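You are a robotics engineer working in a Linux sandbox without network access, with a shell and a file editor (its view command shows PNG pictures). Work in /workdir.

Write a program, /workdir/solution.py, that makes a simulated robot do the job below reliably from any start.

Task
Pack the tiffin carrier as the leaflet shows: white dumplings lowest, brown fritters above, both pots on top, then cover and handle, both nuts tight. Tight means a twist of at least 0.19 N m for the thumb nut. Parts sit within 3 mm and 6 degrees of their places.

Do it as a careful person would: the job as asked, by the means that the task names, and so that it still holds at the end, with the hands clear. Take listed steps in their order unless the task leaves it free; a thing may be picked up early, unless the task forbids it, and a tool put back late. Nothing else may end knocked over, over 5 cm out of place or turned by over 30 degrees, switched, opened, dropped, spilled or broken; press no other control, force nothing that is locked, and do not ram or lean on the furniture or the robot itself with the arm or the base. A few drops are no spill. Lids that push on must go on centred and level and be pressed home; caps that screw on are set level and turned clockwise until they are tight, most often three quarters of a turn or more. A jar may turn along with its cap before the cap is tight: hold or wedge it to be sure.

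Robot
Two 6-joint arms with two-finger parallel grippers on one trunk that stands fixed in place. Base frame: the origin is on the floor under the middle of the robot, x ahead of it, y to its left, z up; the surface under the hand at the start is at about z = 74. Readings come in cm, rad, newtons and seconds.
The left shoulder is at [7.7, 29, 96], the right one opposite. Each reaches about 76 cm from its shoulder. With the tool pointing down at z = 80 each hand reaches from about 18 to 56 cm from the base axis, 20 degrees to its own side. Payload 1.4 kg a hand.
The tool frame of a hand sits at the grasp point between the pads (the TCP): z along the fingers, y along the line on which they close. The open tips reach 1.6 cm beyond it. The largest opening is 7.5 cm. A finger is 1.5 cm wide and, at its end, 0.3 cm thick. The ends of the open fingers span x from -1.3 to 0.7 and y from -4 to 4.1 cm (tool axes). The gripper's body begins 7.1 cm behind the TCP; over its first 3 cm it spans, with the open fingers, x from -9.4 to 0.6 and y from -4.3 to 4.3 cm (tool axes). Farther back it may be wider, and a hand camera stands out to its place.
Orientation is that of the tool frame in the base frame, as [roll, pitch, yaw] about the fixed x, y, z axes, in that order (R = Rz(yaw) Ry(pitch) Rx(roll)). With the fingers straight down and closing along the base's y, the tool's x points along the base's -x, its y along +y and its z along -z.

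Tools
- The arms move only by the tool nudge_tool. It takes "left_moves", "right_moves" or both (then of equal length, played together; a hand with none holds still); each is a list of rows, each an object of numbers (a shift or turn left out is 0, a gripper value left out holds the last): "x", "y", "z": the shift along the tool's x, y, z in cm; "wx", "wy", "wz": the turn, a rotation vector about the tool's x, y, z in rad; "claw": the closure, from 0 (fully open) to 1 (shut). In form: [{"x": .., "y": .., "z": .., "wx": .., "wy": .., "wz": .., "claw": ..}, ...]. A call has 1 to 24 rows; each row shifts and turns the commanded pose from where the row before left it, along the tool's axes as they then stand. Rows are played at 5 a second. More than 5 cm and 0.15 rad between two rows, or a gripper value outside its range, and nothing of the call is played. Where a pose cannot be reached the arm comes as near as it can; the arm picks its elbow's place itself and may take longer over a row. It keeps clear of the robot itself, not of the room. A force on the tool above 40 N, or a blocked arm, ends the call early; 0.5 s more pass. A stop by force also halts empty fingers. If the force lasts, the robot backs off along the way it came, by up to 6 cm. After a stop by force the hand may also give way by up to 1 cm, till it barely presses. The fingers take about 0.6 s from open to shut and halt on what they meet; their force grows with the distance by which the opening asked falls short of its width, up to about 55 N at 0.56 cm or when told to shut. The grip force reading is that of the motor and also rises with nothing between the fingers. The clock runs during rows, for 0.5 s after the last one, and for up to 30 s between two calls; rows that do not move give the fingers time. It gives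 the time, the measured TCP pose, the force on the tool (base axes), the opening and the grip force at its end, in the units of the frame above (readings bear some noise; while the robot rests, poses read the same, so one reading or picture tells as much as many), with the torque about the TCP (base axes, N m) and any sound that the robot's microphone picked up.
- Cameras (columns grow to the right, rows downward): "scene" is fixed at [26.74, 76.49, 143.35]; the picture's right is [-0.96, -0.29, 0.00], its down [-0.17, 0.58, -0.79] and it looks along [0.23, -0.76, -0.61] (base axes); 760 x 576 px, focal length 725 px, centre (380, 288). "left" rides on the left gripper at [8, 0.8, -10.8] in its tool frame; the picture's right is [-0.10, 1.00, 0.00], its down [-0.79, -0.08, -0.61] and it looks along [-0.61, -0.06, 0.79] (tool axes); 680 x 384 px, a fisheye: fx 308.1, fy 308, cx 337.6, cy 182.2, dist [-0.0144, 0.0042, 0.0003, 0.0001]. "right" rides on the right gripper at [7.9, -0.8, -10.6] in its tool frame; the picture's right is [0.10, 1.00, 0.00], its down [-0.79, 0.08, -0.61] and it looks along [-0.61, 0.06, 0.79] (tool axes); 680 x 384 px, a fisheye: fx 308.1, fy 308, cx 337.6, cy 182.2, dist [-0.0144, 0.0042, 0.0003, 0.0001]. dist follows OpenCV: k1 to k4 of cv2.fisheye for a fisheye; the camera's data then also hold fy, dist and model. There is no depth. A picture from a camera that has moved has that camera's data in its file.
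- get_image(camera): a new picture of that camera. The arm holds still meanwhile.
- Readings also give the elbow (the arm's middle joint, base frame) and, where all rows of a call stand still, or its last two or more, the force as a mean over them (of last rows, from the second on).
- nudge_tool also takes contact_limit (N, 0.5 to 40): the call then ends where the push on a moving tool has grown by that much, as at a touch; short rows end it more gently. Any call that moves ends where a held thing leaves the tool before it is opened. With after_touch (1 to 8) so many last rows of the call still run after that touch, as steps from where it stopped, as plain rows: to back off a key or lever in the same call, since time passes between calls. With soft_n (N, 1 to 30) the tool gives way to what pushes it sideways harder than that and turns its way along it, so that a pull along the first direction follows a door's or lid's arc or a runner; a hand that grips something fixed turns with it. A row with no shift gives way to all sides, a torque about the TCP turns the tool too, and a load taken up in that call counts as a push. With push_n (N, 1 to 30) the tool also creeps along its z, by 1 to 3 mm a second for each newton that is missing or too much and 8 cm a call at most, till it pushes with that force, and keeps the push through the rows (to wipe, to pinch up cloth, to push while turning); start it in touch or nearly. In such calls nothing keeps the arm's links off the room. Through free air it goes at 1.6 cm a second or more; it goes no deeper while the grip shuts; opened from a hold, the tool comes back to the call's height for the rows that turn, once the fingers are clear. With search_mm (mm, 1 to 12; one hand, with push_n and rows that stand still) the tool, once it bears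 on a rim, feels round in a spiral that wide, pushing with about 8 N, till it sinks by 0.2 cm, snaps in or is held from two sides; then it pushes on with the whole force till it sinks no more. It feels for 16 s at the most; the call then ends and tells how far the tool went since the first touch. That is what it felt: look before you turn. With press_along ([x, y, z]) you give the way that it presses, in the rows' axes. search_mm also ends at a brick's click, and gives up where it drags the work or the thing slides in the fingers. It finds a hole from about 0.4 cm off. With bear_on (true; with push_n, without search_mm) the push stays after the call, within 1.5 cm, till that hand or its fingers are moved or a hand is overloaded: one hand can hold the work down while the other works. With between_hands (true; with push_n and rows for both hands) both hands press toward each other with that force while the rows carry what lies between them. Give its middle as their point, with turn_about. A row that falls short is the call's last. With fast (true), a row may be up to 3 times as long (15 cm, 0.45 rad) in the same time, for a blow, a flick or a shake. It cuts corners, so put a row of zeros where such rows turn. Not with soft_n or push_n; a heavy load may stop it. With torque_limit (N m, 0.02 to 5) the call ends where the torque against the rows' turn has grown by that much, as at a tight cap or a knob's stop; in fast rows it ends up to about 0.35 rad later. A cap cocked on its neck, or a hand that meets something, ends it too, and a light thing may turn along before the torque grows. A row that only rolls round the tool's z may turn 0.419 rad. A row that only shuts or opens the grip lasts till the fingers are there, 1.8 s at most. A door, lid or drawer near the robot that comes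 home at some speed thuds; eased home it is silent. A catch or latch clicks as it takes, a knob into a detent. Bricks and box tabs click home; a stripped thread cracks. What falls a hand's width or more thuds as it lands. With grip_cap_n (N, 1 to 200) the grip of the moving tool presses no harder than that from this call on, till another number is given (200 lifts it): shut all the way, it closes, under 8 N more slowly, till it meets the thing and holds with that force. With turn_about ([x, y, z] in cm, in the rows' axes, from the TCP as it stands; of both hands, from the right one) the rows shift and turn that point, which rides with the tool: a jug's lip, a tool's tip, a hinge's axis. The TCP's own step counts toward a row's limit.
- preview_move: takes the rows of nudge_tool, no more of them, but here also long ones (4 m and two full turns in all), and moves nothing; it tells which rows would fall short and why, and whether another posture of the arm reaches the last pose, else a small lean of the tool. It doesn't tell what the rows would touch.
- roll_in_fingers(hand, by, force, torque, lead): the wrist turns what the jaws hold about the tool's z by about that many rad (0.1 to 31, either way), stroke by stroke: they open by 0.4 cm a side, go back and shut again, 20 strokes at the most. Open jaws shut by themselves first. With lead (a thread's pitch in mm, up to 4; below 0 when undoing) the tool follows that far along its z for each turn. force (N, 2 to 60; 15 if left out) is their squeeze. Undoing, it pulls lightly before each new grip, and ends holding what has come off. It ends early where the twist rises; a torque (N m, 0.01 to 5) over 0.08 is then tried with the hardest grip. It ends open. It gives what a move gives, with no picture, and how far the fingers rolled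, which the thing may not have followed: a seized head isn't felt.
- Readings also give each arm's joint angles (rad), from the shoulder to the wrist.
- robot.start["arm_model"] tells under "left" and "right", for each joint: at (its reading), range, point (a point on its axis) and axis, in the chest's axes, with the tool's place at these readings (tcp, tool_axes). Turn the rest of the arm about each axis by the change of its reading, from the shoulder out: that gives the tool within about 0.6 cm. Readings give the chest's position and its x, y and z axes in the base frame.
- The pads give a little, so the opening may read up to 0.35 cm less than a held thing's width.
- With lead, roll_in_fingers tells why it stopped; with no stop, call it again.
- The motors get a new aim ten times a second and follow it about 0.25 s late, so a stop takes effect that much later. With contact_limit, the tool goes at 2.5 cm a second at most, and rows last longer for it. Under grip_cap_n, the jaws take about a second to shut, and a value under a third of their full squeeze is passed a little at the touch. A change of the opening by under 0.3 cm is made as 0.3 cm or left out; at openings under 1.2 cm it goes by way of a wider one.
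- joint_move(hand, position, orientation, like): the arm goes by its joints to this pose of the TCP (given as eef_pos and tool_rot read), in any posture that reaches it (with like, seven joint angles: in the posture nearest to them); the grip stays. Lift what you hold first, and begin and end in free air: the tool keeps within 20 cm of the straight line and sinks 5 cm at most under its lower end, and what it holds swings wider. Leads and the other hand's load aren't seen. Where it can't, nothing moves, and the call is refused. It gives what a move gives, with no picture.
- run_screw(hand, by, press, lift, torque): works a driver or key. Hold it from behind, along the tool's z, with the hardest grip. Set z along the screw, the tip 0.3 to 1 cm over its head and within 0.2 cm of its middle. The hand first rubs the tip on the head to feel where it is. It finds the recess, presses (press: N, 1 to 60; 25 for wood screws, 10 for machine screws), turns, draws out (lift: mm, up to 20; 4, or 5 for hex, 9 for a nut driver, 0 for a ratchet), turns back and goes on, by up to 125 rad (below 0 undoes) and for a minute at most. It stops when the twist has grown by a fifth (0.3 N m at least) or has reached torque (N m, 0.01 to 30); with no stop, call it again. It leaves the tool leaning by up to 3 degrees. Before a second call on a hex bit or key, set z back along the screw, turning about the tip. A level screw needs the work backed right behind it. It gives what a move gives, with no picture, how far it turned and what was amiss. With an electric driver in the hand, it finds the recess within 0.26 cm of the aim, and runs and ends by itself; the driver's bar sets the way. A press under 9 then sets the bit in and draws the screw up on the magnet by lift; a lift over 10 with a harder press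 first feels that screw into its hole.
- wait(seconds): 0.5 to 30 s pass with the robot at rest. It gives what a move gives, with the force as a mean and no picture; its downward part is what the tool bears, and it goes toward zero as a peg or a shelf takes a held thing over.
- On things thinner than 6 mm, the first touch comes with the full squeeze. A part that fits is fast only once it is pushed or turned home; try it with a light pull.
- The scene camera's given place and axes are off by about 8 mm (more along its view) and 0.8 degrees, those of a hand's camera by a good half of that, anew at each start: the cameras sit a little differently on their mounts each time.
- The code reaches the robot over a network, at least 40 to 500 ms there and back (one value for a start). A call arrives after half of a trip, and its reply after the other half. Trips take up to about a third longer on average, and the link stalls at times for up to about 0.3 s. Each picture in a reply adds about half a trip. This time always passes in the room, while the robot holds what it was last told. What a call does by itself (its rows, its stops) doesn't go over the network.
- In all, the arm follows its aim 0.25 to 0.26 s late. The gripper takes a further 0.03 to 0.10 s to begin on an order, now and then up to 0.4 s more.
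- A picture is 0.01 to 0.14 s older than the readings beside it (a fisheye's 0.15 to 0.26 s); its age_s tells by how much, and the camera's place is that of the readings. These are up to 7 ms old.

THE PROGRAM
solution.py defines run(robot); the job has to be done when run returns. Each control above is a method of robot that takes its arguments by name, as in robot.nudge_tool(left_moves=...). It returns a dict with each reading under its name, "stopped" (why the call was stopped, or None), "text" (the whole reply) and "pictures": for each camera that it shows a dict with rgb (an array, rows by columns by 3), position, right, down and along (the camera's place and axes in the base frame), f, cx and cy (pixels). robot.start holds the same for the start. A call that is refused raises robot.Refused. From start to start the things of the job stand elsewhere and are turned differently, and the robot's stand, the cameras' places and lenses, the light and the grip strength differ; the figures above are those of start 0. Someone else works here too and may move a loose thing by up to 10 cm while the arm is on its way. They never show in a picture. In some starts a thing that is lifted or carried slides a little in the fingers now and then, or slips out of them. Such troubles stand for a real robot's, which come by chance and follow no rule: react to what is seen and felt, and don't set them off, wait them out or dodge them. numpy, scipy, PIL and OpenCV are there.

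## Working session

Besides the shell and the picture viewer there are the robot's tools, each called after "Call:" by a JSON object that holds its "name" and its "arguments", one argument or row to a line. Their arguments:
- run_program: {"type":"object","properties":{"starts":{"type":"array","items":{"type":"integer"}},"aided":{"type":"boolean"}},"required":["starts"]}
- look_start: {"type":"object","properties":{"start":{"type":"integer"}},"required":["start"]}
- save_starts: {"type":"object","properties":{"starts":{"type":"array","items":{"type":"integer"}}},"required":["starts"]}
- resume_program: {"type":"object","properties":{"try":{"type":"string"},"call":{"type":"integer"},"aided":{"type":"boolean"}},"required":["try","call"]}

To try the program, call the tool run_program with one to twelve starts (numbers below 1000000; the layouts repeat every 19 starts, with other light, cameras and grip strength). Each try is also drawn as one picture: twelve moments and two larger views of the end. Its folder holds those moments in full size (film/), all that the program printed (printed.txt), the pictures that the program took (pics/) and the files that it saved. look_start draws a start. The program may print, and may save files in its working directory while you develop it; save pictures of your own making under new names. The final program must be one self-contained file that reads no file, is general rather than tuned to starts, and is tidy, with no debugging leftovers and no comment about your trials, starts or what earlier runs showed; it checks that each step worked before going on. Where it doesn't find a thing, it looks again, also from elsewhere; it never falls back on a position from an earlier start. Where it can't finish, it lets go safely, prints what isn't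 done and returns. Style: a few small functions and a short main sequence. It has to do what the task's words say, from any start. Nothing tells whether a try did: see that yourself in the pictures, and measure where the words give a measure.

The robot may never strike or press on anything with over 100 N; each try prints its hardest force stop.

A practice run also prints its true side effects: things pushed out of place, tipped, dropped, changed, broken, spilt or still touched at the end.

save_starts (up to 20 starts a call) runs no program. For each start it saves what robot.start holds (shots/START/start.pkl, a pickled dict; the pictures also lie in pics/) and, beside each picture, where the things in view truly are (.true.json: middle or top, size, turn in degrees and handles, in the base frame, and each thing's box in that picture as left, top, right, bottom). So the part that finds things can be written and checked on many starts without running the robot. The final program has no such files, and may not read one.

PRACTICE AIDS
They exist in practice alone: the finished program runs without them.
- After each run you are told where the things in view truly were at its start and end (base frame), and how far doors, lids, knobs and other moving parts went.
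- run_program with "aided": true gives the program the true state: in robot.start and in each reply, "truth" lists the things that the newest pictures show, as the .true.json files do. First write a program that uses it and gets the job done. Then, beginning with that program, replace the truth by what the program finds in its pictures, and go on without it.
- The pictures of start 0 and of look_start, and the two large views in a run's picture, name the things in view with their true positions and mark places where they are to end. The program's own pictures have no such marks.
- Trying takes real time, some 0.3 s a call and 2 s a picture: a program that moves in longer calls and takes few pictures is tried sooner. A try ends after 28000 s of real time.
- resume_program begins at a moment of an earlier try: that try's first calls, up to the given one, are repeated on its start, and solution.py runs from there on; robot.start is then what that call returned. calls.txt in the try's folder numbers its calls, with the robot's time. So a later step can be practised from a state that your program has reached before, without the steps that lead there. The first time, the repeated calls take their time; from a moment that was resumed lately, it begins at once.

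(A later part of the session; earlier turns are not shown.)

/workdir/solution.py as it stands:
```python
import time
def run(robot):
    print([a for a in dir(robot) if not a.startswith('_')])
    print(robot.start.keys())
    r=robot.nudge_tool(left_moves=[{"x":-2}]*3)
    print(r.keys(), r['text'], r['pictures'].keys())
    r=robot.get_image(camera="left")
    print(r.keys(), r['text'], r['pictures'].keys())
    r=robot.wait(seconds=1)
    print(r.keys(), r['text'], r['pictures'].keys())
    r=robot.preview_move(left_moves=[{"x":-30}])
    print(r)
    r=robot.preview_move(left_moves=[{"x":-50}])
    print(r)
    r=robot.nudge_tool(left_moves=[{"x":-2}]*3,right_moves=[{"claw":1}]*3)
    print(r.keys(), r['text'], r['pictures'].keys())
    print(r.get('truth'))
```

```bash
cd /workdir; ls -R runs/002_start0 | head -40; cut -c1-700 runs/002_start0/printed.txt | head -90; cat runs/002_start0/calls.txt
```

```text
runs/002_start0:
calls.txt
film
film.png
pics
printed.txt
solution.py

runs/002_start0/film:
00_0s.png
01_0s.png
02_0s.png
03_0s.png
04_0s.png
05_0s.png
06_5s.png
07_5s.png
08_5s.png
09_5s.png
10_5s.png
11_5s.png

runs/002_start0/pics:
000_left.json
000_left.png
000_right.json
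000_right.png
000_scene.json
000_scene.png
002_left.json
002_left.png
['Refused', 'start']
dict_keys(['stopped', 'text', 't', 'left_eef_pos', 'left_tool_rot', 'left_wrist_force', 'left_ft_torque', 'left_gripper_width', 'left_finger_force', 'left_joint angles', 'left_elbow', 'right_eef_pos', 'right_tool_rot', 'right_wrist_force', 'right_ft_torque', 'right_gripper_width', 'right_finger_force', 'right_joint angles', 'right_elbow', 'chest position', 'chest axes', 'truth', 'pictures', 'arm_model'])
dict_keys(['stopped', 'text', 't', 'left_eef_pos', 'left_tool_rot', 'left_wrist_force', 'left_ft_torque', 'left_gripper_width', 'left_finger_force', 'left_joint angles', 'left_elbow', 'right_eef_pos', 'right_tool_rot', 'right_wrist_force', 'right_ft_torque', 'right_gripper_width', 'right_finger_force', 'right_joint angles', 'right_elbow', "left joints allow a turn about the tool's z of", 'chest position', 'chest axes', 'truth', 'pictures']) t: 1.2
left_eef_pos: [36.87, 12.69, 96.08]
left_tool_rot: [-3.131, 0.007, -3.141]
left_wrist_force: [-4.9, 2.0, -2.0]
left_ft_torque: [-0.02, 0.0, 0.07]
left_gripper_width: 7.49
left_finger_force: 0.0
left_joint angles: [0.454, 0.464, 0.0, 1.325, 1.34, 1.566, 0.454]
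left_elbow: [18.39, 23.9, 119.6]
right_eef_pos: [35.07, -18.36, 95.91]
right_tool_rot: [3.133, 0.006, 3.14]
right_wrist_force: [-0.3, 0.3, 0.4]
right_ft_torque: [-0.04, -0.03, 0.0]
right_gripper_width: 7.49
right_finger_force: 0.1
right_joint angles: [0.332, 0.309, 0.0, 1.548, 1.276, 1.566, 0.333]
right_elbow: [15.49, -26.71, 121.11]
left joints allow a turn about the tool's z of: [2.618, -1.571]
chest position: [-0.0, 0.01, 96.0]
chest axes: [[1.0, 0.0, 0.0], [0.0, 1.0, 0.0], [0.0, 0.0, 1.0]] dict_keys([])
dict_keys(['stopped', 'text', 'taken', 'truth', 'pictures']) taken dict_keys(['left'])
dict_keys(['stopped', 'text', 't', 'left_eef_pos', 'left_tool_rot', 'left_wrist_force', 'left_mean force', 'left_ft_torque', 'left_gripper_width', 'left_finger_force', 'left_joint angles', 'left_elbow', 'right_eef_pos', 'right_tool_rot', 'right_wrist_force', 'right_mean force', 'right_ft_torque', 'right_gripper_width', 'right_finger_force', 'right_joint angles', 'right_elbow', 'chest position', 'chest axes', 'truth', 'pictures']) t: 3.1
left_eef_pos: [36.9, 12.66, 96.08]
left_tool_rot: [-3.131, 0.009, -3.141]
left_wrist_force: [-3.2, 1.8, -0.9]
left_mean force: [-2.39, 0.59, -1.17]
left_ft_torque: [-0.01, -0.08, 0.04]
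left_gripper_width: 7.49
left_finger_force: 0.1
left_joint angles: [0.454, 0.464, 0.0, 1.325, 1.339, 1.566, 0.454]
left_elbow: [18.39, 23.9, 119.6]
right_eef_pos: [35.07, -18.36, 95.91]
right_tool_rot: [3.133, 0.006, 3.14]
right_wrist_force: [0.0, 0.2, 0.9]
right_mean force: [0.22, -0.06, -0.01]
right_ft_torque: [0.0, 0.02, 0.0]
right_gripper_width: 7.49
right_finger_force: 0.1
right_joint angles: [0.332, 0.309, 0.0, 1.548, 1.276, 1.566, 0.333]
right_elbow: [15.49, -26.71, 121.11]
chest position: [-0.0, 0.01, 96.0]
chest axes: [[1.0, 0.0, 0.0], [0.0, 1.0, 0.0], [0.0, 0.0, 1.0]] dict_keys([])
{'stopped': None, 'text': 'left hand would fall short: row 1 (row 1: joint 4 at its end (1 is at the shoulder); short by 23.2 cm and 0.0 rad; no clear posture reaches the last pose from here)', 'left hand would fall short': 'row 1 (row 1: joint 4 at its end (1 is at the shoulder); short by 23.2 cm and 0.0 rad; no clear posture reaches the last pose from here)', 'truth': [{'name': 'tiffin carrier', 'centre': [65.3, -10.2, 82.5], 'size': [19.2, 14.2, 17.1], 'yaw': -83.0, 'tilt': 0, 'foot_top_z': [74.0, 91.1]}, {'name': 'four-well tier', 'centre': [70.2, 28.3, 77.4], 'size': [19.0, 14.0, 4.6], 'yaw': -128.0, 'tilt': 10, 'foot_top_z': [73.2, 81.7]}, {'name': 'rice dumpling', 'centre': [50.7, 2.0
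{'stopped': None, 'text': 'left hand would fall short: row 1 (row 1: joint 4 at its end (1 is at the shoulder); short by 43.2 cm and 0.0 rad; no clear posture reaches the last pose from here)', 'left hand would fall short': 'row 1 (row 1: joint 4 at its end (1 is at the shoulder); short by 43.2 cm and 0.0 rad; no clear posture reaches the last pose from here)', 'truth': [{'name': 'tiffin carrier', 'centre': [65.3, -10.2, 82.5], 'size': [19.2, 14.2, 17.1], 'yaw': -83.0, 'tilt': 0, 'foot_top_z': [74.0, 91.1]}, {'name': 'four-well tier', 'centre': [70.2, 28.3, 77.4], 'size': [19.0, 14.0, 4.6], 'yaw': -128.0, 'tilt': 10, 'foot_top_z': [73.2, 81.7]}, {'name': 'rice dumpling', 'centre': [50.7, 2.0
dict_keys(['stopped', 'text', 't', 'left_eef_pos', 'left_tool_rot', 'left_wrist_force', 'left_ft_torque', 'left_gripper_width', 'left_finger_force', 'left_joint angles', 'left_elbow', 'right_eef_pos', 'right_tool_rot', 'right_wrist_force', 'right_ft_torque', 'right_gripper_width', 'right_finger_force', 'right_joint angles', 'right_elbow', "left joints allow a turn about the tool's z of", "right joints allow a turn about the tool's z of", 'chest position', 'chest axes', 'truth', 'pictures']) t: 4.7
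left_eef_pos: [42.78, 12.74, 96.07]
left_tool_rot: [-3.134, 0.006, 3.14]
left_wrist_force: [-13.0, 3.9, -4.0]
left_ft_torque: [-0.02, -0.1, 0.04]
left_gripper_width: 7.49
left_finger_force: 0.0
left_joint angles: [0.396, 0.731, 0.0, 0.901, 1.501, 1.567, 0.394]
left_elbow: [24.11, 22.41, 115.62]
right_eef_pos: [35.08, -18.37, 95.91]
right_tool_rot: [3.133, 0.006, 3.14]
right_wrist_force: [-0.6, 0.3, -0.8]
right_ft_torque: [-0.01, 0.03, -0.01]
right_gripper_width: 0.0
right_finger_force: 41.7
right_joint angles: [0.332, 0.309, 0.0, 1.548, 1.276, 1.566, 0.333]
right_elbow: [15.49, -26.71, 121.11]
left joints allow a turn about the tool's z of: [2.443, -1.571]
right joints allow a turn about the tool's z of: [1.745, -2.443]
chest position: [-0.0, 0.01, 96.0]
chest axes: [[1.0, 0.0, 0.0], [0.0, 1.0, 0.0], [0.0, 0.0, 1.0]] dict_keys([])
[{'name': 'tiffin carrier', 'centre': [65.3, -10.2, 82.5], 'size': [19.2, 14.2, 17.1], 'yaw': -83.0, 'tilt': 0, 'foot_top_z': [74.0, 91.1]}, {'name': 'four-well tier', 'centre': [70.2, 28.3, 77.4], 'size': [19.0, 14.0, 4.6], 'yaw': -128.0, 'tilt': 10, 'foot_top_z': [73.2, 81.7]}, {'name': 'rice dumpling', 'centre': [50.7, 2.0, 76.4], 'size': [3.5, 3.5, 3.3], 'yaw': 171.0, 'tilt': 0, 'foot_top_z': [74.8, 78.1]}, {'name': 'rice dumpling', 'centre': [48.7, -6.4, 76.4], 'size': [3.5, 3.5, 3.3], 'yaw': -90.0, 'tilt': 0, 'foot_top_z': [74.8, 78.1]}, {'name': 'rice dumpling', 'centre': [51.7, -13.1, 76.4], 'size': [3.5, 3.5, 3.3], 'yaw': 3.0, 'tilt': 0, 'foot_top_z': [74.8, 78.1]}, {'name': 'rice d
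1 1.2 s nudge_tool
2 1.4 s get_image
3 3.1 s wait
4 3.2 s preview_move
5 3.4 s preview_move
6 4.7 s nudge_tool
```

View /workdir/runs/002_start0/film.png

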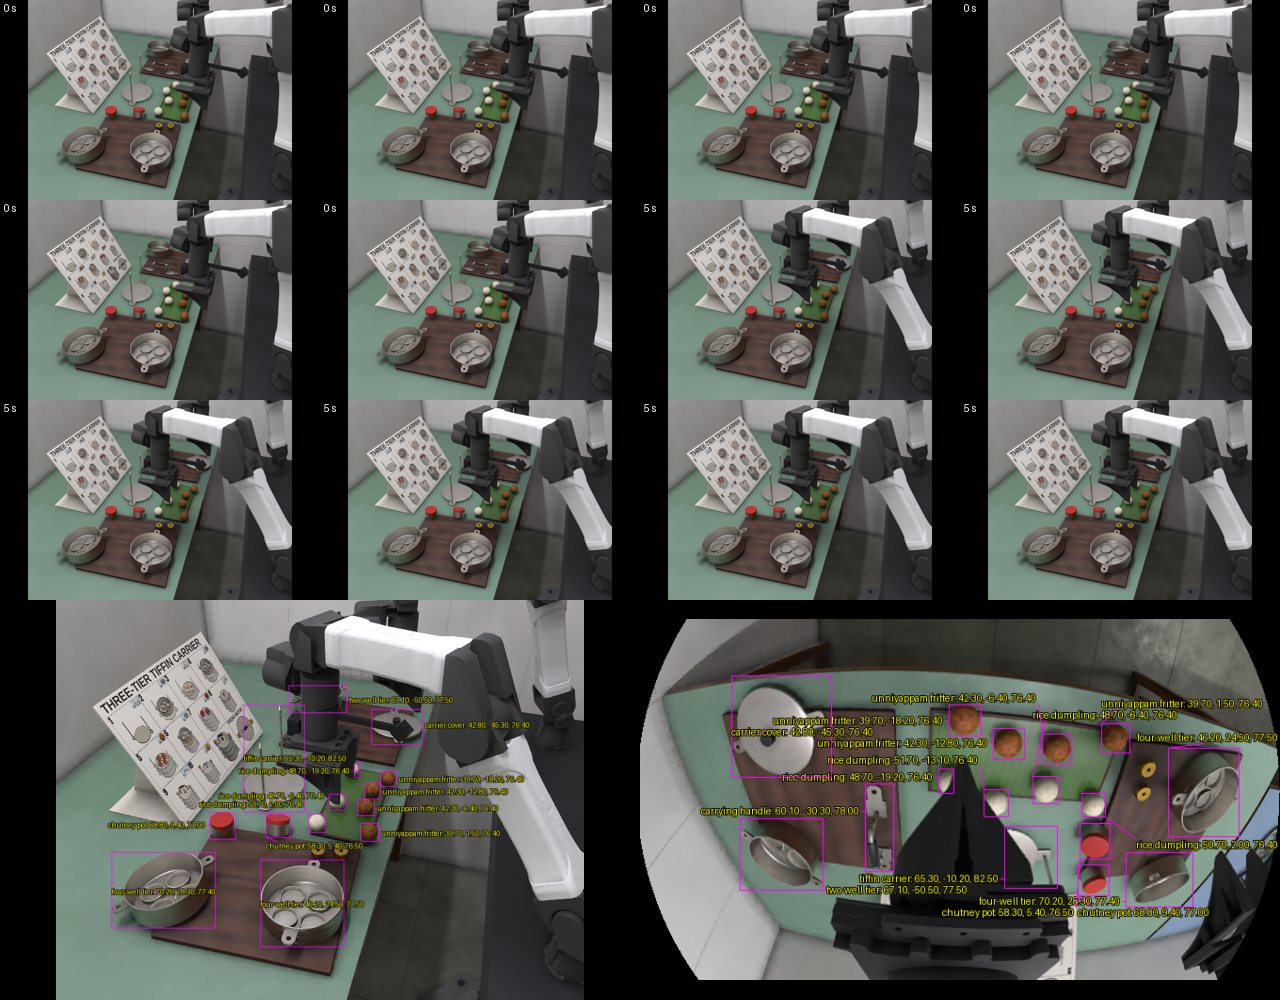

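```bash
cd /workdir; mkdir -p src; cat > src/kin.py <<'E'
import numpy as np
import cv2
from scipy.spatial.transform import Rotation


def rot(v):
    return cv2.Rodrigues(np.asarray(v, float))[0]


def rotvec(R):
    return Rotation.from_matrix(R).as_rotvec()


def unit(v):
    return np.asarray(v, float) / np.linalg.norm(v)


def pose(p=(0, 0, 0), R=None):
    T = np.eye(4)
    T[:3, 3] = p
    if R is not None:
        T[:3, :3] = R
    return T


def inv(T):
    return pose(-T[:3, :3].T @ T[:3, 3], T[:3, :3].T)


def apply(T, p):
    return np.asarray(p, float) @ T[:3, :3].T + T[:3, 3]


def aim(heading, lean, roll=0.0):
    """Tool axes: fingers leaning from straight down toward a heading, then rolled (degrees)."""
    h, l, r = np.radians([heading, lean, roll])
    return rot([0, 0, h]) @ rot([0, -l, 0]) @ np.diag([-1.0, 1, -1]) @ rot([0, 0, r])


class Chain:
    """An arm's kinematics, from the robot's own arm model."""

    def __init__(self, start, side):
        m = start["arm_model"][side]
        keep = [0, 1, 3, 4, 5, 6]
        chest = pose(start["chest position"], np.array(start["chest axes"], float).T)
        self.at = np.array(m["at"])[keep]
        self.limits = np.array(m["range"])[keep]
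        self.points = apply(chest, np.array(m["point"])[keep])
        self.axes = np.array([unit(chest[:3, :3] @ m["axis"][k]) for k in keep])
        u, _, vt = np.linalg.svd(np.array(m["tool_axes"]).T)
        self.home = chest @ pose(m["tcp"], u @ vt)
        self.base = self.points[0]

    def frames(self, q):
        T, out = np.eye(4), []
        for p, a, d in zip(self.points, self.axes, np.asarray(q) - self.at):
            R = rot(a * d)
            T = T @ pose(p - R @ p, R)
            out.append(T)
        return out

    def fk(self, q):
        return self.frames(q)[-1] @ self.home

    def jacobian(self, q):
        F = self.frames(q)
        T = F[-1] @ self.home
        a = np.array([f[:3, :3] @ x for f, x in zip(F, self.axes)])
        p = np.array([apply(f, x) for f, x in zip(F, self.points)])
        return T, np.vstack([np.cross(a, T[:3, 3] - p).T, a.T])

    def ik(self, T, q=None):
        """Joint angles for a tool pose, or None."""
        if q is None:
            d = T[:3, 3] - self.base
            q = np.array([np.arctan2(d[1], d[0]) * self.axes[0][2], 0.7, 1.2, 0.5, 1.57, 0.0])
        w = np.array([1, 1, 1, 20, 20, 20.0])
        for _ in range(60):
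            now, J = self.jacobian(q)
            e = w * np.r_[T[:3, 3] - now[:3, 3], rotvec(T[:3, :3] @ now[:3, :3].T)]
            if np.abs(e).max() < 0.003:
                return q
            J = J * w[:, None]
            step = np.linalg.solve(J.T @ J + 0.05 * np.eye(6), J.T @ e)
            q = np.clip(q + step / max(1, np.abs(step).max() / 0.4), *self.limits.T)
        return None
E
cat > tmp/t1.py <<'E'
import sys,pickle; sys.path.insert(0,'src')
from kin import *
d=pickle.load(open('shots/0/start.pkl','rb'))
C=Chain(d,'left')
T=C.fk([0.396,0.731,0.901,1.501,1.567,0.394]); print(T.round(3))
print('max radius by lean (cols) and z (rows), roll 0')
for roll in (0,90,115):
  print('roll',roll)
  for z in (76,79,84,88,92,96,102):
    row=[]
    for lean in (0,10,20,30,40,50,60,70,80,90):
        best=0
        for r in np.arange(80,30,-1.):
            q=C.ik(pose([6+r,30,z],aim(0,lean,roll)))
            if q is not None and q[2]>0.25: best=r;break
        row.append(best)
    print(z,np.array(row).astype(int))
E
time python3 tmp/t1.py
```

```text
[[-1.0000e+00  2.0000e-03  7.0000e-03  4.2767e+01]
 [ 2.0000e-03  1.0000e+00 -7.0000e-03  1.2736e+01]
 [-7.0000e-03 -7.0000e-03 -1.0000e+00  9.6092e+01]
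 [ 0.0000e+00  0.0000e+00  0.0000e+00  1.0000e+00]]
max radius by lean (cols) and z (rows), roll 0
roll 0
76 [49 53 57 61 65 69 72 74 75 75]
79 [48 52 57 61 65 69 72 74 75 76]
84 [47 51 56 60 64 68 72 74 76 77]
88 [46 50 55 59 63 68 71 74 76 77]
92 [44 49 53 58 62 67 70 74 76 77]
96 [40 46 51 56 61 65 69 73 75 77]
102 [31 41 47 52 57 62 67 71 74 76]
roll 90
76 [53 57 61 65 68 71 73 74 74 73]
79 [52 57 61 65 68 71 74 75 75 74]
84 [51 56 60 64 68 71 74 75 76 76]
88 [50 55 59 63 67 71 74 76 76 76]
92 [48 53 58 62 66 70 73 75 77 77]
96 [44 51 56 61 65 69 72 75 76 77]
102 [35 46 52 57 62 67 71 74 76 77]
roll 115
76 [55 59 63 67 70 72 74 74 74 72]
79 [54 59 63 67 70 72 74 75 75 73]
84 [53 58 62 66 70 73 75 76 76 75]
88 [52 56 61 65 69 72 75 76 77 76]
92 [50 55 60 64 68 72 74 76 77 77]
96 [46 53 58 63 67 71 74 76 77 77]
102 [37 48 55 60 64 69 72 75 76 77]
real	0m31.484s
user	0m31.537s
sys	0m0.060s
```

```bash
cd /workdir; cat > src/exp_base.py <<'E'

import pickle, time
LOG=[]
class Arm:
    def __init__(self, robot, side):
        self.robot, self.side = robot, side
        self.chain = Chain(robot.start if 'arm_model' in robot.start else pickle.load(open('/workdir/shots/0/start.pkl','rb')), side)
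        self.take(robot.start)
        self.cmd = self.T.copy()
    def take(self, r):
        s=self.side
        self.r=r
        self.T = pose(r[s+"_eef_pos"], Rotation.from_euler("xyz", r[s+"_tool_rot"]).as_matrix())
        self.q = np.delete(r[s+"_joint angles"],2)
        self.width=r[s+'_gripper_width']; self.force=np.array(r[s+'_wrist_force'])
    def play(self, poses, claw=None, **kw):
        rows=[]; prev=self.cmd
        for T in poses:
            D=inv(prev)@T; prev=T
            row=dict(zip(("x","y","z","wx","wy","wz"), map(float,np.r_[D[:3,3],rotvec(D[:3,:3])])))
            if claw is not None: row['claw']=claw
            rows.append(row)
        for i in range(0,len(rows),24):
            r=self.robot.nudge_tool(**{self.side+"_moves":rows[i:i+24]},**kw)
            self.take(r)
            if r['stopped']:
                print('STOP',r['stopped']); self.cmd=self.T.copy(); return r
        self.cmd=prev
        return r
    def go(self, T, claw=None, step=3.0, **kw):
        q0=self.chain.ik(self.cmd,self.q); q1=self.chain.ik(T)
        if q0 is None: q0=self.q
        if q1 is None: print('unreachable',T[:3,3]); return None
        n=1
        while True:
            P=[self.cmd]+[self.chain.fk(q0+(q1-q0)*(i+1)/n) for i in range(n-1)]+[T]
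            if all(np.linalg.norm(a[:3,3]-b[:3,3])<step and np.linalg.norm(rotvec(a[:3,:3].T@b[:3,:3]))<0.13 for a,b in zip(P,P[1:])): break
            n+=1
        return self.play(P[1:],claw,**kw)
    def line(self, T, claw=None, step=2.0, **kw):
        D=inv(self.cmd)@T; w=rotvec(D[:3,:3])
        n=int(max(np.linalg.norm(D[:3,3])/step,np.linalg.norm(w)/0.1))+1
        return self.play([self.cmd@pose(D[:3,3]*(i+1)/n,rot(w*(i+1)/n)) for i in range(n)],claw,**kw)
    def err(self):
        return (self.T[:3,3]-self.cmd[:3,3]).round(2), np.degrees(rotvec(self.T[:3,:3]@self.cmd[:3,:3].T)).round(2)
    def heading(self,p):
        return np.degrees(np.arctan2(p[1]-self.chain.base[1],p[0]-self.chain.base[0]))
    def at(self,p,lean,roll=0,dh=0):
        return pose(p,aim(self.heading(p)+dh,lean,roll))
    def snap(self, tag='', cam=None, wait=0.5):
        if wait: self.take(self.robot.wait(seconds=wait))
        r=self.robot.get_image(camera=cam or self.side)
        pic=r['pictures'][cam or self.side]
        LOG.append(dict(tag=tag,side=self.side,cam=cam or self.side,T=self.T.copy(),q=self.q.copy(),cmd=self.cmd.copy(),pic=pic,width=self.width,truth=r.get('truth'),r={k:v for k,v in self.r.items() if k not in('pictures','truth','text')}))
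        print(len(LOG)-1,tag,self.side,self.T[:3,3],'err',*self.err(),'F',self.force,'w',self.width)
        return pic
def save():
    pickle.dump(LOG,open('log.pkl','wb'))
E
cat > src/e1.py <<'E'
def run(robot):
    L,R=Arm(robot,'left'),Arm(robot,'right')
    t=time.time()
    L.go(L.at([30,40,100],10)); L.snap('a')
    for p,lean,roll in [([40,-28,100],10,0),([50,-20,100],30,0),([55,-14,98],40,0),([61,-18,94],45,0),([62,-16,94],45,90),([62,-16,95],45,-90),([58,-8,96],45,-110),([58,-22,97],45,110),([55,-30,88],30,0),([44,-44,86],0,0),([58,-46,88],30,0),([58,-46,88],30,90),([46,-12,86],10,0),([46,-12,86],10,-90),([35,-35,100],10,0)]:
        R.go(R.at(p,lean,roll)); R.snap()
    R.snap('scene','scene')
    for p,lean,roll in [([40,28,100],10,0),([48,24,88],10,0),([48,24,88],10,90),([44,10,82],0,0),([62,28,88],35,0),([60,8,86],35,0),([56,2,97],45,0),([56,2,97],45,110),([56,2,97],45,-110),([35,35,100],10,0)]:
        L.go(L.at(p,lean,roll)); L.snap()
    for c in (0.3,0.6,0.9,1):
        L.play([L.cmd]*4,claw=c); L.snap('claw')
    save(); print(time.time()-t)
E
cat src/kin.py src/exp_base.py src/e1.py > solution.py
cat > tmp/sheet.py <<'E'
import sys,pickle,cv2,numpy as np
log=pickle.load(open(sys.argv[1]+'/log.pkl','rb'))
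idx=eval(sys.argv[2]); cols=int(sys.argv[3]) if len(sys.argv)>3 else 2
t=[]
for i in idx:
    m=log[i]['pic']['rgb'][...,::-1].copy()
    if m.shape[0]!=384: m=cv2.copyMakeBorder(cv2.resize(m,(507,384)),0,0,0,173,0)
    cv2.putText(m,str(i)+log[i].get('tag',''),(5,25),0,.8,(0,255,255),2); t.append(m)
while len(t)%cols: t.append(t[0]*0)
cv2.imwrite('tmp/sheet.png',np.vstack([np.hstack(t[i:i+cols]) for i in range(0,len(t),cols)]))
E
```

```text
(no output)
```

Call:
{"name": "run_program", "arguments": {
  "starts": [0]
}}

```text
start 0: the program ran to its end; ended at 130 s after 95 calls; force stops 0; side effects: none; picture: runs/003_start0/film.png
truly, at the start (base frame, cm): tiffin carrier middle [65.3, -10.2, 82.5], turned -83.0 degrees; four-well tier middle [70.2, 28.3, 77.4], turned -128.0 degrees; rice dumpling middle [50.7, 2.0, 76.4], turned 171.0 degrees; rice dumpling middle [48.7, -6.4, 76.4], turned -90.0 degrees; rice dumpling middle [51.7, -13.1, 76.4], turned 3.0 degrees; rice dumpling middle [48.7, -19.2, 76.4], turned -90.0 degrees; four-well tier middle [46.2, 24.5, 77.5], turned -86.0 degrees; unniyappam fritter middle [39.7, 1.5, 76.4], turned 55.0 degrees; unniyappam fritter middle [42.3, -6.4, 76.4], turned -90.0 degrees; unniyappam fritter middle [42.3, -12.8, 76.4], turned -90.0 degrees; unniyappam fritter middle [39.7, -18.2, 76.4], turned 85.0 degrees; two-well tier middle [67.1, -50.5, 77.5], turned -131.0 degrees; chutney pot middle [68.8, 9.4, 77.0], turned -74.0 degrees; chutney pot middle [58.3, 5.4, 76.5], turned -28.0 degrees; carrier cover middle [42.8, -45.3, 76.4], turned 105.0 degrees; carrying handle middle [60.1, -30.3, 78.0], turned 0.0 degrees
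truly, at the end (base frame, cm): tiffin carrier middle [65.3, -10.2, 82.5], turned -83.0 degrees; four-well tier middle [70.2, 28.3, 77.4], turned -128.0 degrees; rice dumpling middle [50.7, 2.0, 76.4], turned 171.0 degrees; rice dumpling middle [48.7, -6.4, 76.4], turned -90.0 degrees; rice dumpling middle [51.7, -13.1, 76.4], turned 3.0 degrees; rice dumpling middle [48.7, -19.2, 76.4], turned -90.0 degrees; four-well tier middle [46.2, 24.5, 77.5], turned -86.0 degrees; unniyappam fritter middle [39.7, 1.5, 76.4], turned 55.0 degrees; unniyappam fritter middle [42.3, -6.4, 76.4], turned -90.0 degrees; unniyappam fritter middle [42.3, -12.8, 76.4], turned -90.0 degrees; unniyappam fritter middle [39.7, -18.2, 76.4], turned 85.0 degrees; two-well tier middle [67.1, -50.5, 77.5], turned -131.0 degrees; chutney pot middle [68.8, 9.4, 77.0], turned -74.0 degrees; chutney pot middle [58.3, 5.4, 76.5], turned -28.0 degrees; carrier cover middle [42.8, -45.3, 76.4], turned 105.0 degrees; carrying handle middle [60.1, -30.3, 78.0], turned 0.0 degrees
8] err [-0.05 -0.06 -0.62] [ 0.34  0.78 -0.23] F [ 0.6 -0.9 -0.6] w 7.49
7  right [58.11 -8.06 95.69] err [ 0.11 -0.06 -0.31] [ 0.05  0.44 -0.32] F [ 2.6  0.7 -0.4] w 7.49
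8  right [ 58.06 -21.88  96.54] err [ 0.06  0.12 -0.46] [-0.14  0.45 -0.03] F [ 1.4  0.1 -0.5] w 7.49
9  right [ 55.06 -29.66  88.14] err [0.06 0.34 0.14] [ 0.23 -0.31 -0.06] F [-1.6  0.4 -0.3] w 7.49
10  right [ 43.96 -44.02  86.02] err [-0.04 -0.02  0.02] [-0.22 -0.34  0.09] F [-1.6  0.1 -0.3] w 7.49
11  right [ 57.99 -46.23  88.15] err [-0.01 -0.23  0.15] [ 0.1   0.06 -0.24] F [-0.7 -0.3  1.1] w 7.49
12  right [ 57.98 -45.77  87.58] err [-0.02  0.23 -0.42] [-0.07  0.56  0.28] F [ 2.9 -1.5 -0.7] w 7.49
13  right [ 45.97 -11.91  85.92] err [-0.03  0.09 -0.08] [ 0.59 -0.14 -0.32] F [-2.  -0.7 -0.6] w 7.49
14  right [ 45.88 -12.07  85.7 ] err [-0.12 -0.07 -0.3 ] [-0.1   0.51 -0.33] F [ 2.   1.  -0.8] w 7.49
15  right [ 35.   -34.9   99.83] err [ 0.    0.1  -0.17] [-0.07  0.1   0.3 ] F [-1.3  0.9 -0.8] w 7.49
16 scene right [ 35.   -34.91  99.83] err [ 0.    0.09 -0.17] [-0.07  0.1   0.3 ] F [-0.8  0.8 -0.2] w 7.49
17  left [ 39.91  28.04 100.08] err [-0.09  0.04  0.08] [-0.05 -0.31  0.08] F [-2.1  0.8 -0.7] w 7.49
18  left [48.   24.2  87.97] err [ 0.    0.2  -0.03] [-0.21 -0.05  0.22] F [-0.2  0.8  0.5] w 7.49
19  left [47.93 24.11 87.63] err [-0.07  0.11 -0.37] [-0.03  0.64  0.48] F [1.5 0.  0.3] w 7.49
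20  left [44.11  9.99 82.21] err [ 0.11 -0.01  0.21] [-0.11 -0.4  -0.05] F [-0.2  1.4  0. ] w 7.49
21  left [61.83 28.13 87.3 ] err [-0.17  0.13 -0.7 ] [0.1  0.79 0.01] F [ 3.1  0.8 -1.6] w 7.49
22  left [59.81  7.99 86.12] err [-0.19 -0.01  0.12] [-0.13 -0.27  0.07] F [-1.6  0.3  0.2] w 7.49
23  left [56.11  2.03 96.34] err [ 0.11  0.03 -0.66] [0.25 0.41 0.13] F [ 3.1 -1.4  0.4] w 7.49
24  left [56.09  2.05 96.45] err [ 0.09  0.05 -0.55] [0.07 0.76 0.36] F [ 1.8 -1.   0.6] w 7.49
25  left [56.03  2.01 96.67] err [ 0.03  0.01 -0.33] [ 0.28  0.31 -0.18] F [-1.   0.2 -0.2] w 7.49
26  left [35.29 34.91 99.83] err [ 0.29 -0.09 -0.17] [-0.21  0.05 -0.02] F [ 2.6  0.1 -0.4] w 7.49
27 claw left [35.24 34.99 99.81] err [ 0.24 -0.01 -0.19] [-0.23  0.17 -0.02] F [2.3 0.3 1. ] w 5.31
28 claw left [35.23 35.   99.81] err [ 0.23  0.   -0.19] [-0.23  0.17 -0.02] F [1.9 0.2 0.9] w 3.01
29 claw left [35.16 35.   99.81] err [ 0.16  0.   -0.19] [-0.25  0.28  0.09] F [-0.2 -0.6 -0.3] w 0.8
30 claw left [35.12 34.95 99.8 ] err [ 0.12 -0.05 -0.2 ] [-0.21  0.05 -0.02] F [1.4 0.1 1.5] w 0.0
109.22738742828369
```

```bash
cd /workdir; ls runs/; ls runs/003*; python3 tmp/sheet.py runs/003_start0 "range(1,9)"
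```

```text
002_start0
003_start0
calls.txt
film
film.png
log.pkl
pics
printed.txt
solution.py
```

View /workdir/tmp/sheet.png

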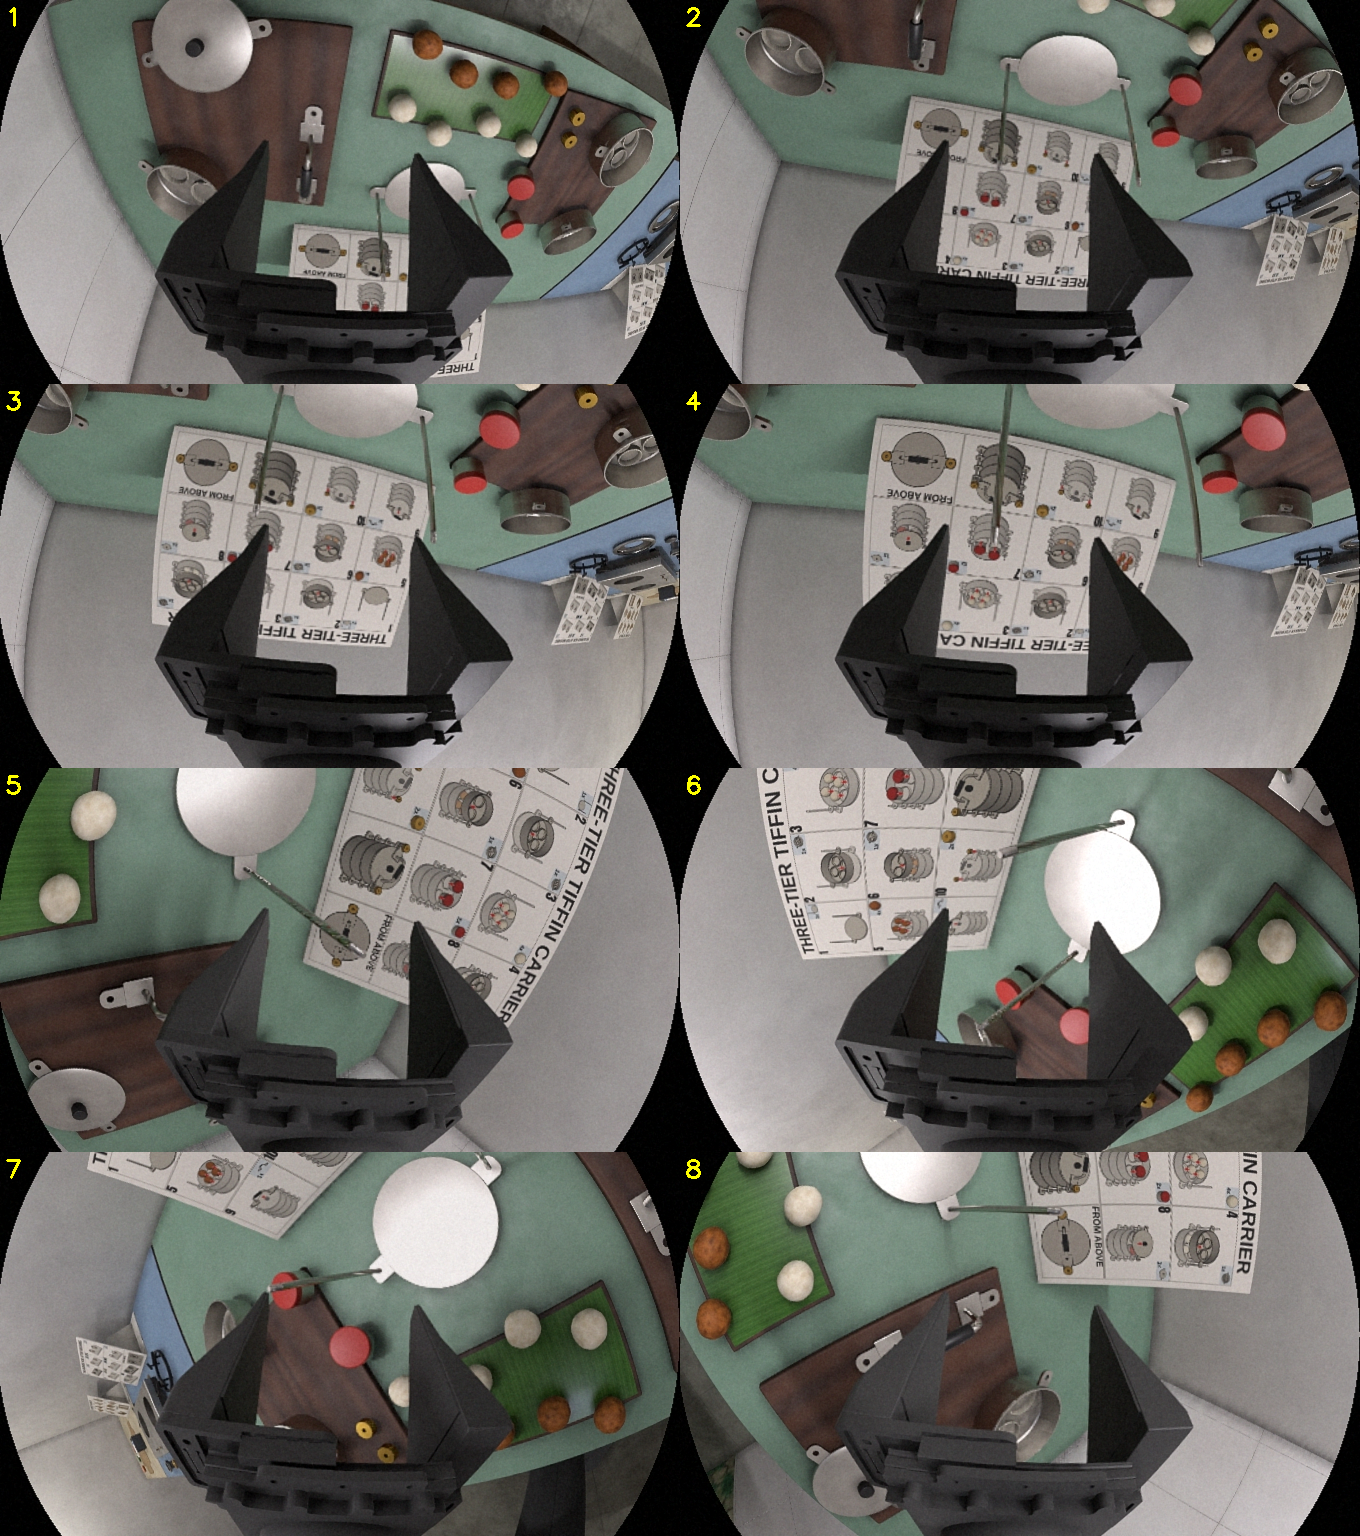

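```bash
cd /workdir; python3 tmp/sheet.py runs/003_start0 "[9,10,11,13,18,20,21,22,24,30]"
```

```text
(no output)
```

View /workdir/tmp/sheet.png

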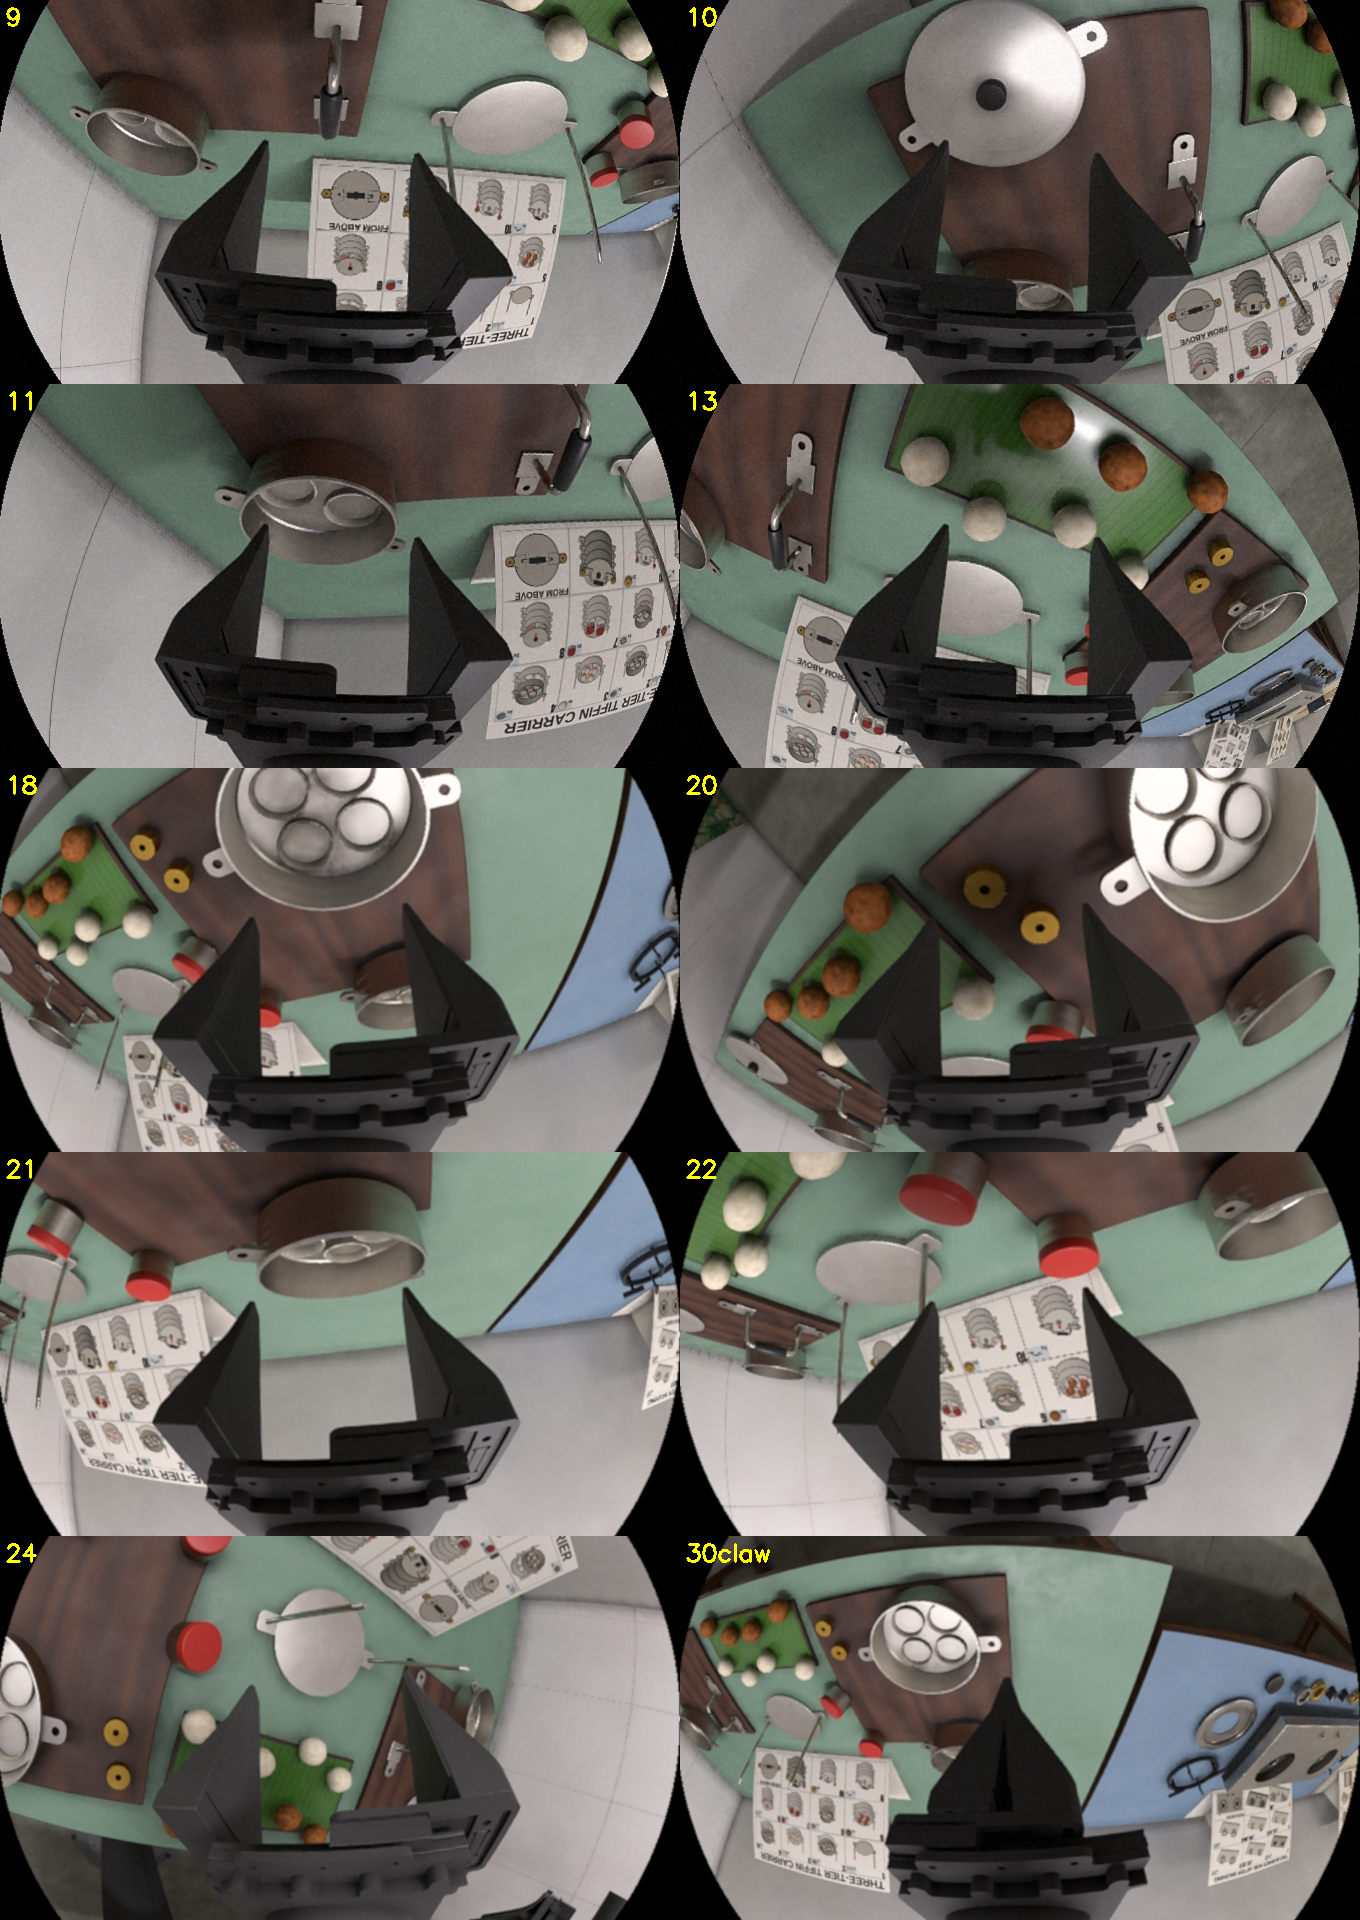

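```bash
cd /workdir; python3 -c "import torch" ; python3 -c "import matplotlib; print(matplotlib.__version__)"; python3 -c "import numba"; python3 -c "import skimage"; which gcc g++; cat > src/cam.py <<'E'


class View:
    """A picture with its lens and the camera's pose."""

    def __init__(self, pic, T=None):
        self.rgb = pic["rgb"]
        self.f, self.c = pic["f"], np.array([pic["cx"], pic["cy"]])
        self.k = pic.get("dist") if pic.get("model") == "fisheye" else None
        u, _, vt = np.linalg.svd(np.array([pic["right"], pic["down"], pic["along"]]).T)
        self.T = pose(pic["position"], u @ vt) if T is None else T

    def bend(self, t):
        if self.k is None:
            return np.tan(np.minimum(t, 1.4))
        k, s = self.k, t * t
        return t * (1 + s * (k[0] + s * (k[1] + s * (k[2] + s * k[3]))))

    def pixel(self, p, T=None):
        T = self.T if T is None else T
        p = (np.asarray(p, float) - T[:3, 3]) @ T[:3, :3]
        r = np.hypot(p[..., 0], p[..., 1]) + 1e-9
        return self.c + p[..., :2] * (self.f * self.bend(np.arctan2(r, p[..., 2])) / r)[..., None]

    def ray(self, uv):
        d = (np.asarray(uv, float) - self.c) / self.f
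        r = np.hypot(d[..., 0], d[..., 1]) + 1e-9
        t = np.arctan(r) if self.k is None else r.copy()
        for _ in range(0 if self.k is None else 4):
            t = t + r - self.bend(t)
        return np.concatenate([d * (np.sin(t) / r)[..., None], np.cos(t)[..., None]], -1) @ self.T[:3, :3].T

    def on_level(self, uv, z):
        d = self.ray(uv)
        return self.T[:3, 3] + d * ((z - self.T[2, 3]) / d[..., 2])[..., None]
E
cat > tmp/dev.py <<'E'
import sys,pickle,json,glob,os
exec(open('/workdir/src/kin.py').read()); exec(open('/workdir/src/cam.py').read())
from scipy.optimize import least_squares
np.set_printoptions(precision=2,suppress=True,linewidth=160)
def truth(s):
    T={}
    for c in ['scene','left','right']:
        for t in json.load(open(f'/workdir/shots/{s%19}/pics/000_{c}.true.json'))['things']:
            T[(t['name'],tuple(t['centre']))]=t
    return list(T.values())
def start(s): return pickle.load(open(f'/workdir/shots/{s}/start.pkl','rb'))
def circ(r,n=48,z=0):
    a=np.linspace(0,2*np.pi,n,endpoint=False); return np.c_[r*np.cos(a),r*np.sin(a),np.full(n,z)]
def dots(m,uv,col=(0,255,255),s=1):
    for u in np.atleast_2d(uv):
        if np.isfinite(u).all() and abs(u).max()<5000: cv2.circle(m,(int(round((u[0]+.5)*s-.5)),int(round((u[1]+.5)*s-.5))),1,col,-1)
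E
cat > tmp/t2.py <<'E'
exec(open('tmp/dev.py').read())
log=pickle.load(open('runs/003_start0/log.pkl','rb'))
tr=truth(0)
t=[]
for i in [1,3,7,13,17,20,22,24]:
    v=View(log[i]['pic']); m=v.rgb[...,::-1].copy()
    for th in tr:
        c=np.array(th['centre'])
        if 'tier' in th['name']: dots(m,v.pixel(c+circ(7,z=2.3)))
        elif 'tiffin' in th['name']:
            dots(m,v.pixel(c+circ(7.1,z=-8.2)))
            a=np.radians(th['yaw'])
            for sg in(1,-1): dots(m,v.pixel(c+[sg*8.3*np.cos(a),sg*8.3*np.sin(a),8.55]))
        else: dots(m,v.pixel(c),(255,0,255))
    t.append(m)
cv2.imwrite('tmp/sheet.png',np.vstack([np.hstack(t[i:i+2]) for i in range(0,len(t),2)]))
for i in (1,17): print(inv(log[i]['T'])@View(log[i]['pic']).T)
E
python3 tmp/t2.py
```

```text
[[  0.09  -0.79  -0.61   7.91]
 [  1.     0.07   0.06  -0.82]
 [ -0.    -0.61   0.79 -10.6 ]
 [  0.     0.     0.     1.  ]]
[[ -0.1   -0.79  -0.61   7.96]
 [  1.    -0.08  -0.06   0.74]
 [ -0.    -0.61   0.79 -10.91]
 [  0.     0.     0.     1.  ]]Traceback (most recent call last):
  File "<string>", line 1, in <module>
    import torch
ModuleNotFoundError: No module named 'torch'
Traceback (most recent call last):
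  File "<string>", line 1, in <module>
    import matplotlib; print(matplotlib.__version__)
    ^^^^^^^^^^^^^^^^^
ModuleNotFoundError: No module named 'matplotlib'
Traceback (most recent call last):
  File "<string>", line 1, in <module>
    import numba
ModuleNotFoundError: No module named 'numba'
Traceback (most recent call last):
  File "<string>", line 1, in <module>
    import skimage
ModuleNotFoundError: No module named 'skimage'
which: no gcc in (/usr/local/sbin:/usr/local/bin:/usr/sbin:/usr/bin:/sbin:/bin)
which: no g++ in (/usr/local/sbin:/usr/local/bin:/usr/sbin:/usr/bin:/sbin:/bin)
```

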